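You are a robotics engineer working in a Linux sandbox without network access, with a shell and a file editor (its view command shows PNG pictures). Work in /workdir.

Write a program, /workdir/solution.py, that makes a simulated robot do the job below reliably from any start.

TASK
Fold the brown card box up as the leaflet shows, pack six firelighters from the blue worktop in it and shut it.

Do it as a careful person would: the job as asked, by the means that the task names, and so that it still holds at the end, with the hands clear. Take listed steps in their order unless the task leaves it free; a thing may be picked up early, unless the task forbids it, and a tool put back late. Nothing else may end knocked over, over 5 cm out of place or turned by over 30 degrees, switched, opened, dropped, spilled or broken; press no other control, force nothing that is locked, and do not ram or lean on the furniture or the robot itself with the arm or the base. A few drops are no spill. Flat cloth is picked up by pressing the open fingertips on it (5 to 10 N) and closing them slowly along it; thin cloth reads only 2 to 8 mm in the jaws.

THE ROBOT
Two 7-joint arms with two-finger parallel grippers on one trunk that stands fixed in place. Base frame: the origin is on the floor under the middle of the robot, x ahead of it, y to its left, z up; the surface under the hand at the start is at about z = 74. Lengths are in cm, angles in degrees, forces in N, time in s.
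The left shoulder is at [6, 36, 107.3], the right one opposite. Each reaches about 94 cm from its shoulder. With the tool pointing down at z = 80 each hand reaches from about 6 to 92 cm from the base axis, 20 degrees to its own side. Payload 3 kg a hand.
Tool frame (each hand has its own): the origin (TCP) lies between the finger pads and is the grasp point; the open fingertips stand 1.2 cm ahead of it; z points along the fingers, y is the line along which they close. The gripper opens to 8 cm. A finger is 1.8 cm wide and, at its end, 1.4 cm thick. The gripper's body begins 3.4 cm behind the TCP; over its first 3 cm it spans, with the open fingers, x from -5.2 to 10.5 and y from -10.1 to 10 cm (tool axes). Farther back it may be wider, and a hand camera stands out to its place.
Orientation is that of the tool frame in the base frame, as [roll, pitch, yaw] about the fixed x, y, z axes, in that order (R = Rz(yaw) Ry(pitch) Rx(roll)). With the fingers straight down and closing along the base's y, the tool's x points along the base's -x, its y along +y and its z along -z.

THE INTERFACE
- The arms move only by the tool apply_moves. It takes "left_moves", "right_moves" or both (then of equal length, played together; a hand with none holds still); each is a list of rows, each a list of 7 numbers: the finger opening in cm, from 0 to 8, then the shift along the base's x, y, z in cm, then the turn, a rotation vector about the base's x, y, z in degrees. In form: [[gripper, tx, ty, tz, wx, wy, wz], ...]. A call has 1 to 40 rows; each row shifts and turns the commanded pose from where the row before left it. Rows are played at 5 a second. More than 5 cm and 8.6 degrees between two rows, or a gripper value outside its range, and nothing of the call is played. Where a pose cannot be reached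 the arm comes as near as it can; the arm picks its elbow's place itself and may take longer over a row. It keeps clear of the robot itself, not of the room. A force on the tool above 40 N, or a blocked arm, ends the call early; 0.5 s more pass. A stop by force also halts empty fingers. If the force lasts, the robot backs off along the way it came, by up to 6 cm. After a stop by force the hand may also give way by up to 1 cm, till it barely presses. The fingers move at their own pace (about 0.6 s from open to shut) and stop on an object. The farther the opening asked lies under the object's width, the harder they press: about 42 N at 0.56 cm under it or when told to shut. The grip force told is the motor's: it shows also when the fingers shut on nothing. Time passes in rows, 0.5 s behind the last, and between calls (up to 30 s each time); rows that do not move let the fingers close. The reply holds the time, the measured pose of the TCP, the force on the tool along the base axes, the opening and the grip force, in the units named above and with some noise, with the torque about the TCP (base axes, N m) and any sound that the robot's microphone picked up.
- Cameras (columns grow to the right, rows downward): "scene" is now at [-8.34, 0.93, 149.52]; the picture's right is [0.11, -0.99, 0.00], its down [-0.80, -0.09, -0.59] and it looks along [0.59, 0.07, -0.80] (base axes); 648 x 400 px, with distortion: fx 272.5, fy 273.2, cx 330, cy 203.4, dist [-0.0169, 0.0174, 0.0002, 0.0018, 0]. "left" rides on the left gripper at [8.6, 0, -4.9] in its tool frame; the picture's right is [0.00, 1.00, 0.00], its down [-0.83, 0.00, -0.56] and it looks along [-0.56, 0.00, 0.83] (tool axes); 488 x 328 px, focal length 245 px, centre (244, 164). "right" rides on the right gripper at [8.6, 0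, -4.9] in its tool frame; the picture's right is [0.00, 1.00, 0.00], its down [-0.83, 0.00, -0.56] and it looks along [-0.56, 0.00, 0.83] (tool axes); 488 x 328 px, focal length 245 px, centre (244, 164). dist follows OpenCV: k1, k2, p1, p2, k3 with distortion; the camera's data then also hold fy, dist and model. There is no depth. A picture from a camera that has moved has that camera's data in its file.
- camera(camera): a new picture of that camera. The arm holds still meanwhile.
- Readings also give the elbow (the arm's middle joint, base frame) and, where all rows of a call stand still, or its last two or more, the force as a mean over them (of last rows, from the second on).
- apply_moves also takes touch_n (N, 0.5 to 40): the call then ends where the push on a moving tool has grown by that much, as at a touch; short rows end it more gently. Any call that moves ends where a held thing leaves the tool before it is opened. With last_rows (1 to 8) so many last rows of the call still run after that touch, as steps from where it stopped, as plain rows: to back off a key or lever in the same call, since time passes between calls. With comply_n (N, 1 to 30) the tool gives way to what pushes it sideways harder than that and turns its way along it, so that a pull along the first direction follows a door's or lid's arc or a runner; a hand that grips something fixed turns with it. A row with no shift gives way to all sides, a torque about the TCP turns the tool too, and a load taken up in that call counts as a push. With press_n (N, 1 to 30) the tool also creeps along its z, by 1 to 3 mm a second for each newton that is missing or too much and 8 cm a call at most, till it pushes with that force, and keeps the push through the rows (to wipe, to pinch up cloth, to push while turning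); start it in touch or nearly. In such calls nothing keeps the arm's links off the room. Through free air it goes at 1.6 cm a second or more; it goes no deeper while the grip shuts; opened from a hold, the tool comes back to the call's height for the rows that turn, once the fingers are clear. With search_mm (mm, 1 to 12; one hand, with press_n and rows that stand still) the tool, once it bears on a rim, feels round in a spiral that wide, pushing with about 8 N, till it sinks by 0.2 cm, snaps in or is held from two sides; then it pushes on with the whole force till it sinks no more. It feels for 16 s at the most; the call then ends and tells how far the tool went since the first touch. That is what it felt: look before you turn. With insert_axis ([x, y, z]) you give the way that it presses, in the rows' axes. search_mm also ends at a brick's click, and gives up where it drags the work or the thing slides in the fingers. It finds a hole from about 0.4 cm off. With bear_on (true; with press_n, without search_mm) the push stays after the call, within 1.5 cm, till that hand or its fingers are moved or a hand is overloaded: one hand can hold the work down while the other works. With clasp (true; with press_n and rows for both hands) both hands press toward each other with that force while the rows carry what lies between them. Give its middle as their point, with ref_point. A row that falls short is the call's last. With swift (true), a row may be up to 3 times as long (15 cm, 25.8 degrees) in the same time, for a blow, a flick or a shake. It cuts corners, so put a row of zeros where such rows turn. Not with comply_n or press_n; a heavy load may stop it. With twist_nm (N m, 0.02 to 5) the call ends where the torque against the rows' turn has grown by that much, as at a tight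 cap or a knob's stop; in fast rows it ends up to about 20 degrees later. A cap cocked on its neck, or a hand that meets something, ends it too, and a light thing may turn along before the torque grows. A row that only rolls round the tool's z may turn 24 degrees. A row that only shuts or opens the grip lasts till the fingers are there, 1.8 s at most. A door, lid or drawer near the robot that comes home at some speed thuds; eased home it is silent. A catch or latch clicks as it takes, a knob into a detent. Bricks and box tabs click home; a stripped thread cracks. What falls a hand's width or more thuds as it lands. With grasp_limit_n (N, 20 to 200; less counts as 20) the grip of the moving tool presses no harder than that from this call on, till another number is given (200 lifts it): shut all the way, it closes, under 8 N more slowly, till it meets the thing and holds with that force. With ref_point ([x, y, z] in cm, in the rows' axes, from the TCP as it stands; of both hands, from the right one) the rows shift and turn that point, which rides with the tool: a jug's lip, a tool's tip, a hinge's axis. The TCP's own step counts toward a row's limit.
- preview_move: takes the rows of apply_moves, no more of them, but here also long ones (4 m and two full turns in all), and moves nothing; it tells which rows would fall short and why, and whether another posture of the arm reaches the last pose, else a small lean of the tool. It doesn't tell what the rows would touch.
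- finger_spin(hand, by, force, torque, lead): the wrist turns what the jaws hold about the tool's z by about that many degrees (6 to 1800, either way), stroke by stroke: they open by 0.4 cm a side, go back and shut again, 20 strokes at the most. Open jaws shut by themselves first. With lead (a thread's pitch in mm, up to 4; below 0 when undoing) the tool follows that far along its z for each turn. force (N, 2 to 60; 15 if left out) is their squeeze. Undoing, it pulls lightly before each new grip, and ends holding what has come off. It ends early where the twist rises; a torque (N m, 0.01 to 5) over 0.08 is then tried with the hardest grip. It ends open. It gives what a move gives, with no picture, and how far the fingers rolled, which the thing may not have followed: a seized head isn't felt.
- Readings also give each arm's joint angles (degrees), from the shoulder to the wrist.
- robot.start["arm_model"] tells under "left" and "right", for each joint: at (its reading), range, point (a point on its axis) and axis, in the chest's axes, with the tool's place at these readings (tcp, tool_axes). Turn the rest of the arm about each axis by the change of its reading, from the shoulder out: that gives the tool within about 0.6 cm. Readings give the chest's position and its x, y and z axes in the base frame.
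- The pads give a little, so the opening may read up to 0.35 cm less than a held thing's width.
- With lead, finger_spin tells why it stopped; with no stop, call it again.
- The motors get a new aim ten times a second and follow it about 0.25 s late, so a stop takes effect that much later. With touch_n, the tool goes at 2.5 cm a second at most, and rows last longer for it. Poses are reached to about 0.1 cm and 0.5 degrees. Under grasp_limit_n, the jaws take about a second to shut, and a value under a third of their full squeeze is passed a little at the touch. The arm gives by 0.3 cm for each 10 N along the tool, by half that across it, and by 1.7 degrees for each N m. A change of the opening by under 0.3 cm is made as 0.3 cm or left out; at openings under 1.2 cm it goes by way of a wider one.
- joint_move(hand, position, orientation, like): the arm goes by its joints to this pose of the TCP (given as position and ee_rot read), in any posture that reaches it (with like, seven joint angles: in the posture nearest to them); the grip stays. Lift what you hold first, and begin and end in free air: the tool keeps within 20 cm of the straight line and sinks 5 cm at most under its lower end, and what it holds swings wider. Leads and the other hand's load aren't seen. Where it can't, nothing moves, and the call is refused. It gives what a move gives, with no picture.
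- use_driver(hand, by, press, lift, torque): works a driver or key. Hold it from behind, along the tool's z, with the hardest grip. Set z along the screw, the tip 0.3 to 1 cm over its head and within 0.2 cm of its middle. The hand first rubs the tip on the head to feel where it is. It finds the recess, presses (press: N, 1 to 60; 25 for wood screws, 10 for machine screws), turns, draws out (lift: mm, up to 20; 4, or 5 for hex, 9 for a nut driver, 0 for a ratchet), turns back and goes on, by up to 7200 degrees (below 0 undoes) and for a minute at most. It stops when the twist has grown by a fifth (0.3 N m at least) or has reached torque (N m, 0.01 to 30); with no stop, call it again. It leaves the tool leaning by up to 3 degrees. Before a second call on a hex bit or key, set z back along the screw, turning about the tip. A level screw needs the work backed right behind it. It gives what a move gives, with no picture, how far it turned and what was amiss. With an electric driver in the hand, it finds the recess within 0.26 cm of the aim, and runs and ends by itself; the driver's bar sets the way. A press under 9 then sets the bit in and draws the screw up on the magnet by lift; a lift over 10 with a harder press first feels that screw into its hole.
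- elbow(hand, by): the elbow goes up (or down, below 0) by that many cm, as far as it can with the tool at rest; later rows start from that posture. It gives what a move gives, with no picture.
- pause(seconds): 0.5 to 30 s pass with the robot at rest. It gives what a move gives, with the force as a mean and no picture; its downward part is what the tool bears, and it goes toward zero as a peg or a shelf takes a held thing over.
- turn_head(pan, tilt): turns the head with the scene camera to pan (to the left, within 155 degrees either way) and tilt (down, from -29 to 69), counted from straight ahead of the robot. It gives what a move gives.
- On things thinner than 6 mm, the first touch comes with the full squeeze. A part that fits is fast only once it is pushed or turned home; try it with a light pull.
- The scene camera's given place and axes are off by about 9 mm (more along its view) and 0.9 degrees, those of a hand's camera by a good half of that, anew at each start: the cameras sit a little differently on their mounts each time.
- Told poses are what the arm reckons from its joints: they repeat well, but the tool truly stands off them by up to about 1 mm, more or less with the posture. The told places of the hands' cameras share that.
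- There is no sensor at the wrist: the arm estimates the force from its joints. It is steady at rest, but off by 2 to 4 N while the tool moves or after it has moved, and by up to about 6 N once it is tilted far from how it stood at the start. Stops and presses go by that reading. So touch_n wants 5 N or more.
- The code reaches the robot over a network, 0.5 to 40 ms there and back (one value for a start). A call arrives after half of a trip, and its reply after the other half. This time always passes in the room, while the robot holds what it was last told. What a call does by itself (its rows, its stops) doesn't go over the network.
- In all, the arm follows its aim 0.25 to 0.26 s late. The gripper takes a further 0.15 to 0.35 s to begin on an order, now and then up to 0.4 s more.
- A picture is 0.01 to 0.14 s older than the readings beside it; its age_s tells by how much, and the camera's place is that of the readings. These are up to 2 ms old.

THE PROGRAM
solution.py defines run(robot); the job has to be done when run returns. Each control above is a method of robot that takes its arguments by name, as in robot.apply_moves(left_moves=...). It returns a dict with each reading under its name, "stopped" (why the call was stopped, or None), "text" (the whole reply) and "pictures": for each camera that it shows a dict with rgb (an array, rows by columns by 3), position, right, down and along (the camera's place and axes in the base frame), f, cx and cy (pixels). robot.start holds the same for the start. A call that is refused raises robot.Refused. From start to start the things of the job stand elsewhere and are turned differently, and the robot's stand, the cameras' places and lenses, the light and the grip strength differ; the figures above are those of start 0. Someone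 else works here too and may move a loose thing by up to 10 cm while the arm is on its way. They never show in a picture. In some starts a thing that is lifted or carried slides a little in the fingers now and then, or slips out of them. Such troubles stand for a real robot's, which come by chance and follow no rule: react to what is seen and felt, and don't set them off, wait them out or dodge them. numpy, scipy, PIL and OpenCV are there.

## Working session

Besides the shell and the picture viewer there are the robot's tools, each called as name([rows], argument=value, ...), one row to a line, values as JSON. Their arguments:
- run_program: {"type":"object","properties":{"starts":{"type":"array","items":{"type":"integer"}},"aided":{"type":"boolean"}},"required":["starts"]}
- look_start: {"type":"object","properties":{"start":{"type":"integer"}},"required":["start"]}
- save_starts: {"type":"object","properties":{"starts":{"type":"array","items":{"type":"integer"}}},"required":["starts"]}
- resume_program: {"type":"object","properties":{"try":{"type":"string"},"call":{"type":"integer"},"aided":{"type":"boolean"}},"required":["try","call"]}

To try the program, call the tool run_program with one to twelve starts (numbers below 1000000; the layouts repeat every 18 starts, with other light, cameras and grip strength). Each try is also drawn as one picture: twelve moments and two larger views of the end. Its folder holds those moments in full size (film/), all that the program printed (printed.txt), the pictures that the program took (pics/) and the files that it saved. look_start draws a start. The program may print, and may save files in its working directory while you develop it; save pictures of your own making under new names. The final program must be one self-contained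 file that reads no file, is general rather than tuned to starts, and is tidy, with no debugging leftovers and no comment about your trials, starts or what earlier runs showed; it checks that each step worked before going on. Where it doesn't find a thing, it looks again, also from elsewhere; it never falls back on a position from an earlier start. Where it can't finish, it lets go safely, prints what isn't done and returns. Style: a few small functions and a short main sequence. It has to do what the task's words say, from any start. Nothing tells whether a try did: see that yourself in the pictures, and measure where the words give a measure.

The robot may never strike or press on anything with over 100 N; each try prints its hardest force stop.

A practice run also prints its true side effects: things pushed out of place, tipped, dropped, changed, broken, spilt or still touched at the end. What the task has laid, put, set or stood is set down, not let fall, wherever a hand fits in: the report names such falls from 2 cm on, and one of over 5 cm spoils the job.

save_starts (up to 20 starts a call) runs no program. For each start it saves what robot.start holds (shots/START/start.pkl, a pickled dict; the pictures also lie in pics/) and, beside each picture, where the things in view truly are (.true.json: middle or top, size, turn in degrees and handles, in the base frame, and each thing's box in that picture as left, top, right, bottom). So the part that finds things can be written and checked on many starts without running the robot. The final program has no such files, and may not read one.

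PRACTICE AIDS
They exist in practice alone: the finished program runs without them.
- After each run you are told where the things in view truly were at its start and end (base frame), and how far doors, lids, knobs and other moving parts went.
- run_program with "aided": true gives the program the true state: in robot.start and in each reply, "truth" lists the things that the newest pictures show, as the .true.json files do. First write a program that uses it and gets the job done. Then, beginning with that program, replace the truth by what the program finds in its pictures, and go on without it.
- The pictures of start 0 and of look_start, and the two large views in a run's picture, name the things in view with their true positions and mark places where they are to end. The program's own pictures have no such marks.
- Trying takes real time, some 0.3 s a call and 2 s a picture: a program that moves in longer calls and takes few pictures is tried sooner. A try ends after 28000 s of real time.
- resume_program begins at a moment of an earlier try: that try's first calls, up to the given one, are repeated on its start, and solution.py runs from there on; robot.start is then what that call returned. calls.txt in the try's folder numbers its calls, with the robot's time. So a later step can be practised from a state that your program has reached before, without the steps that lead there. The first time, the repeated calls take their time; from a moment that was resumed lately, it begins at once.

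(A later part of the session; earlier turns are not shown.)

View /workdir/pics/ends_087_a.png

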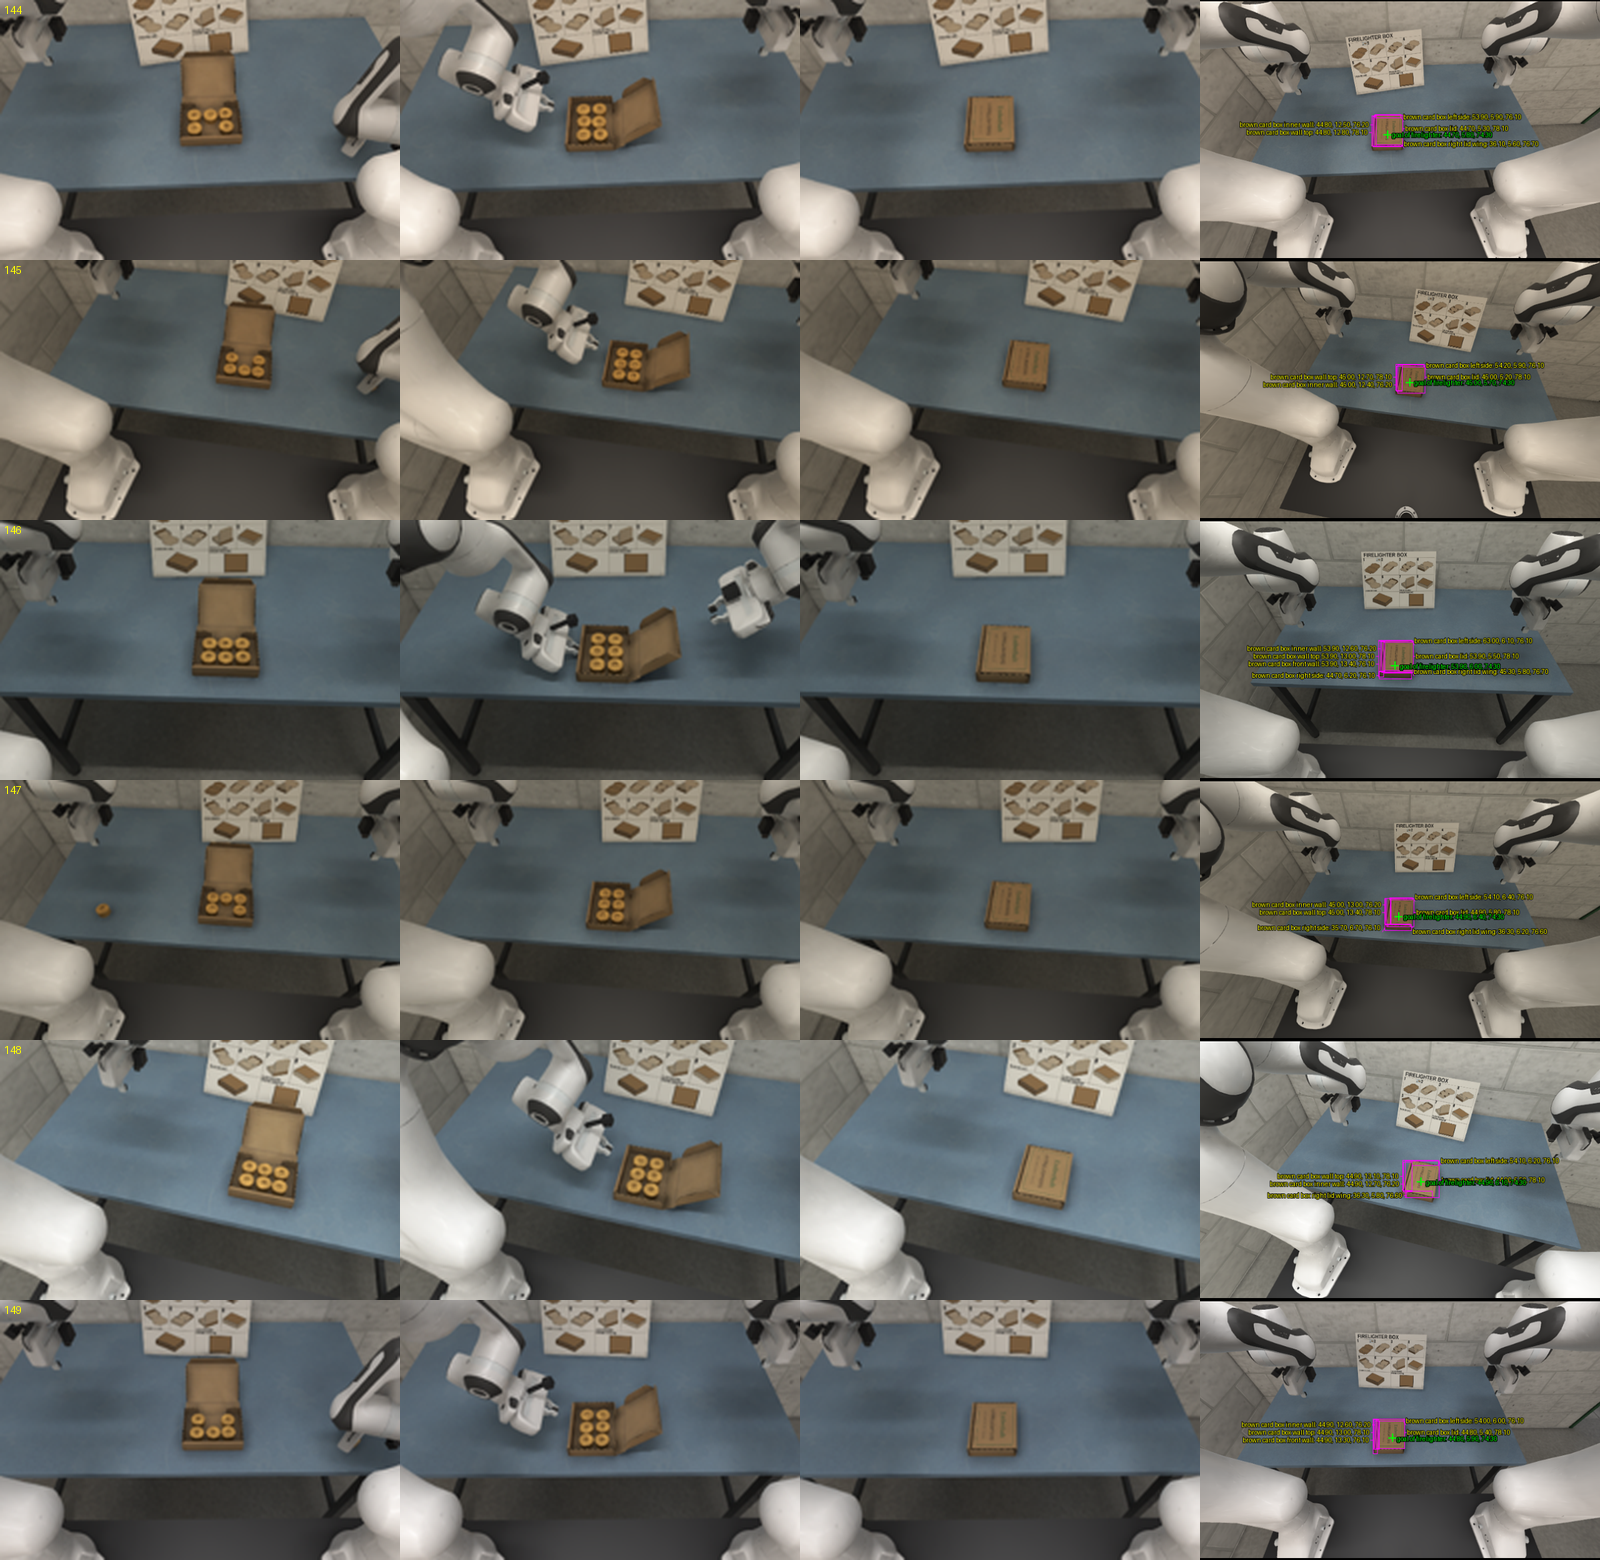

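View /workdir/pics/ends_087_b.png

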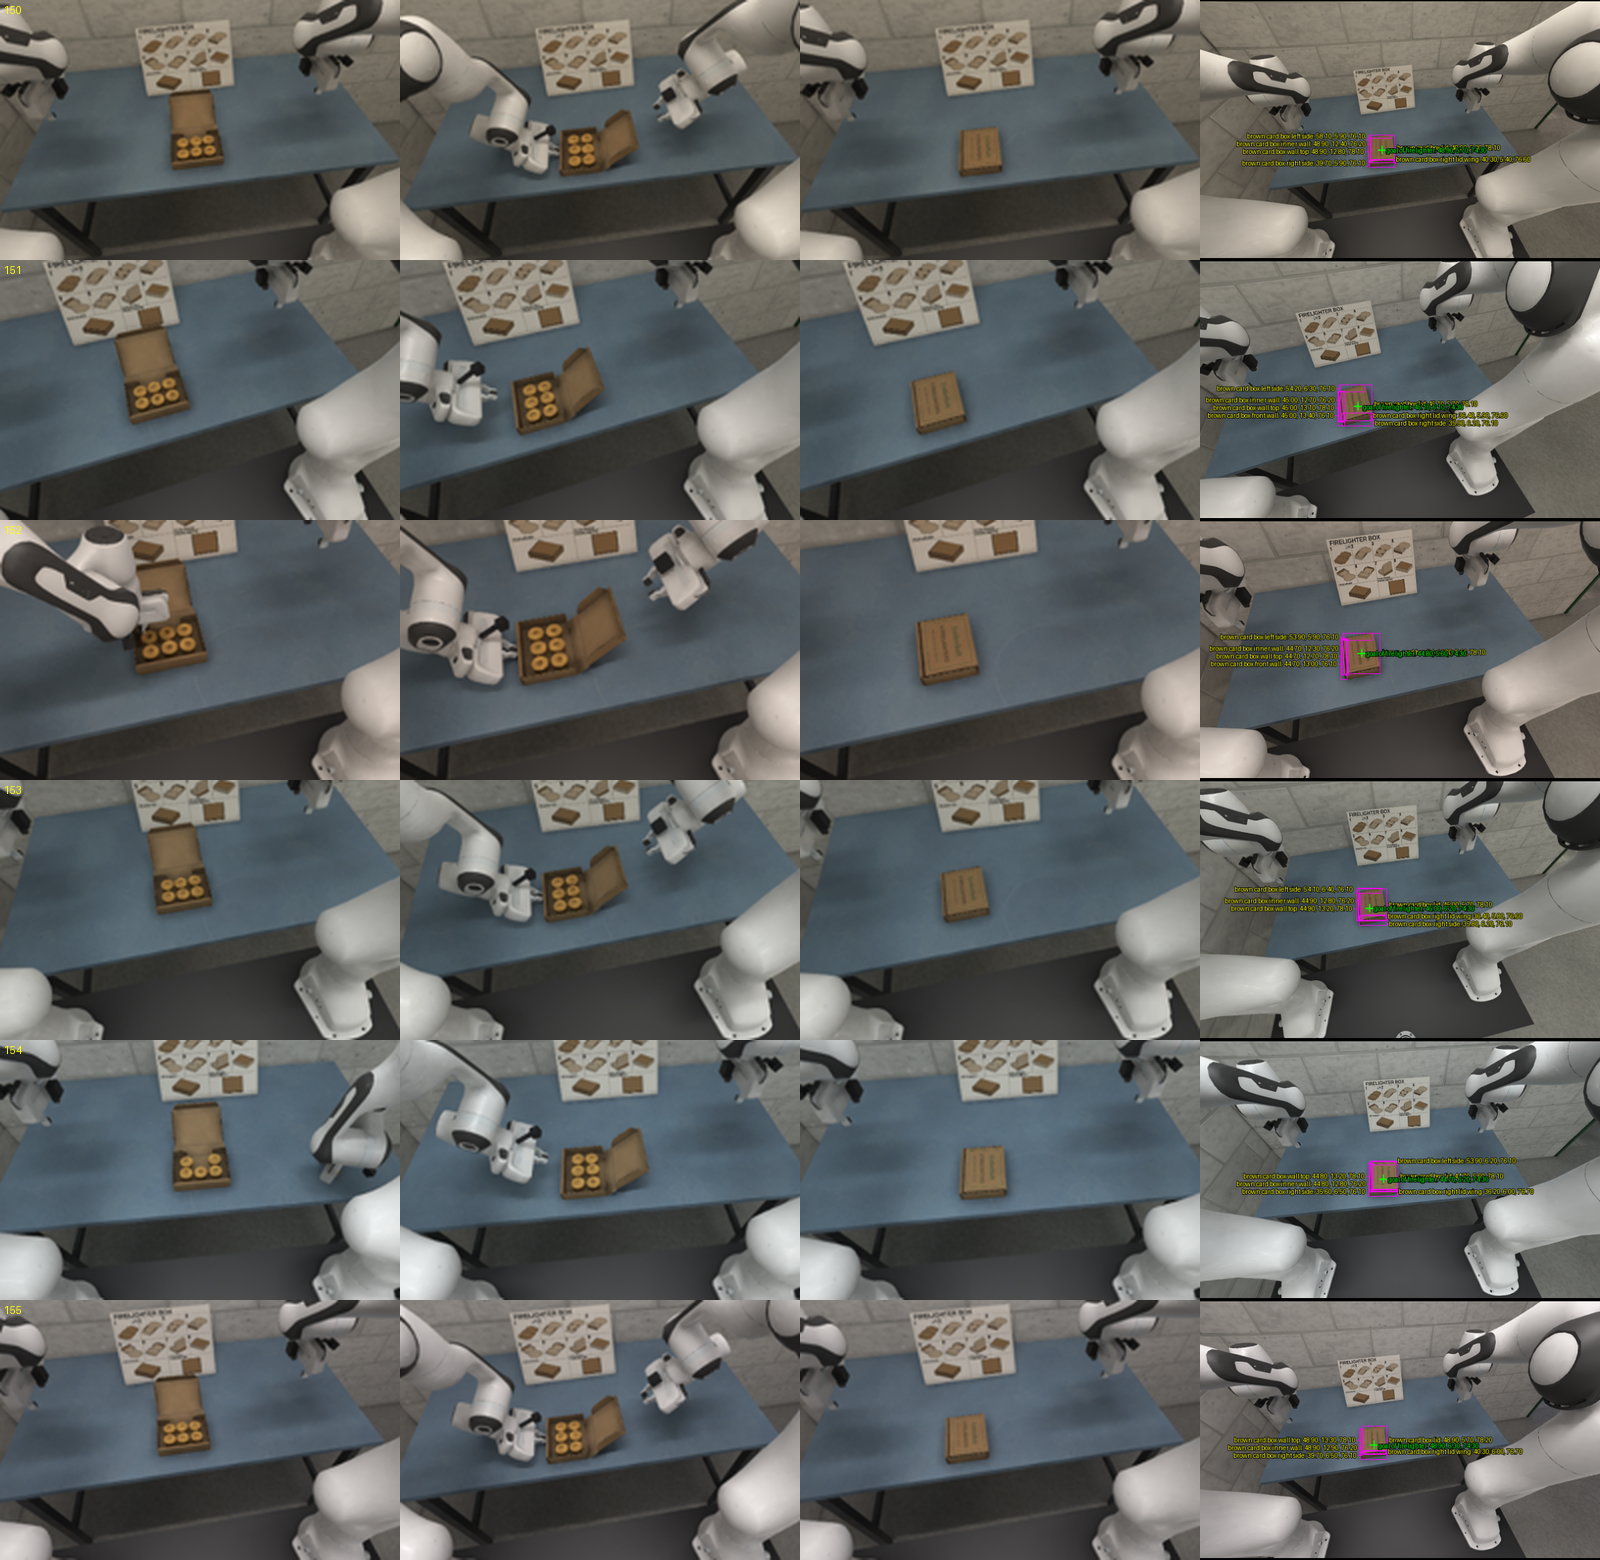

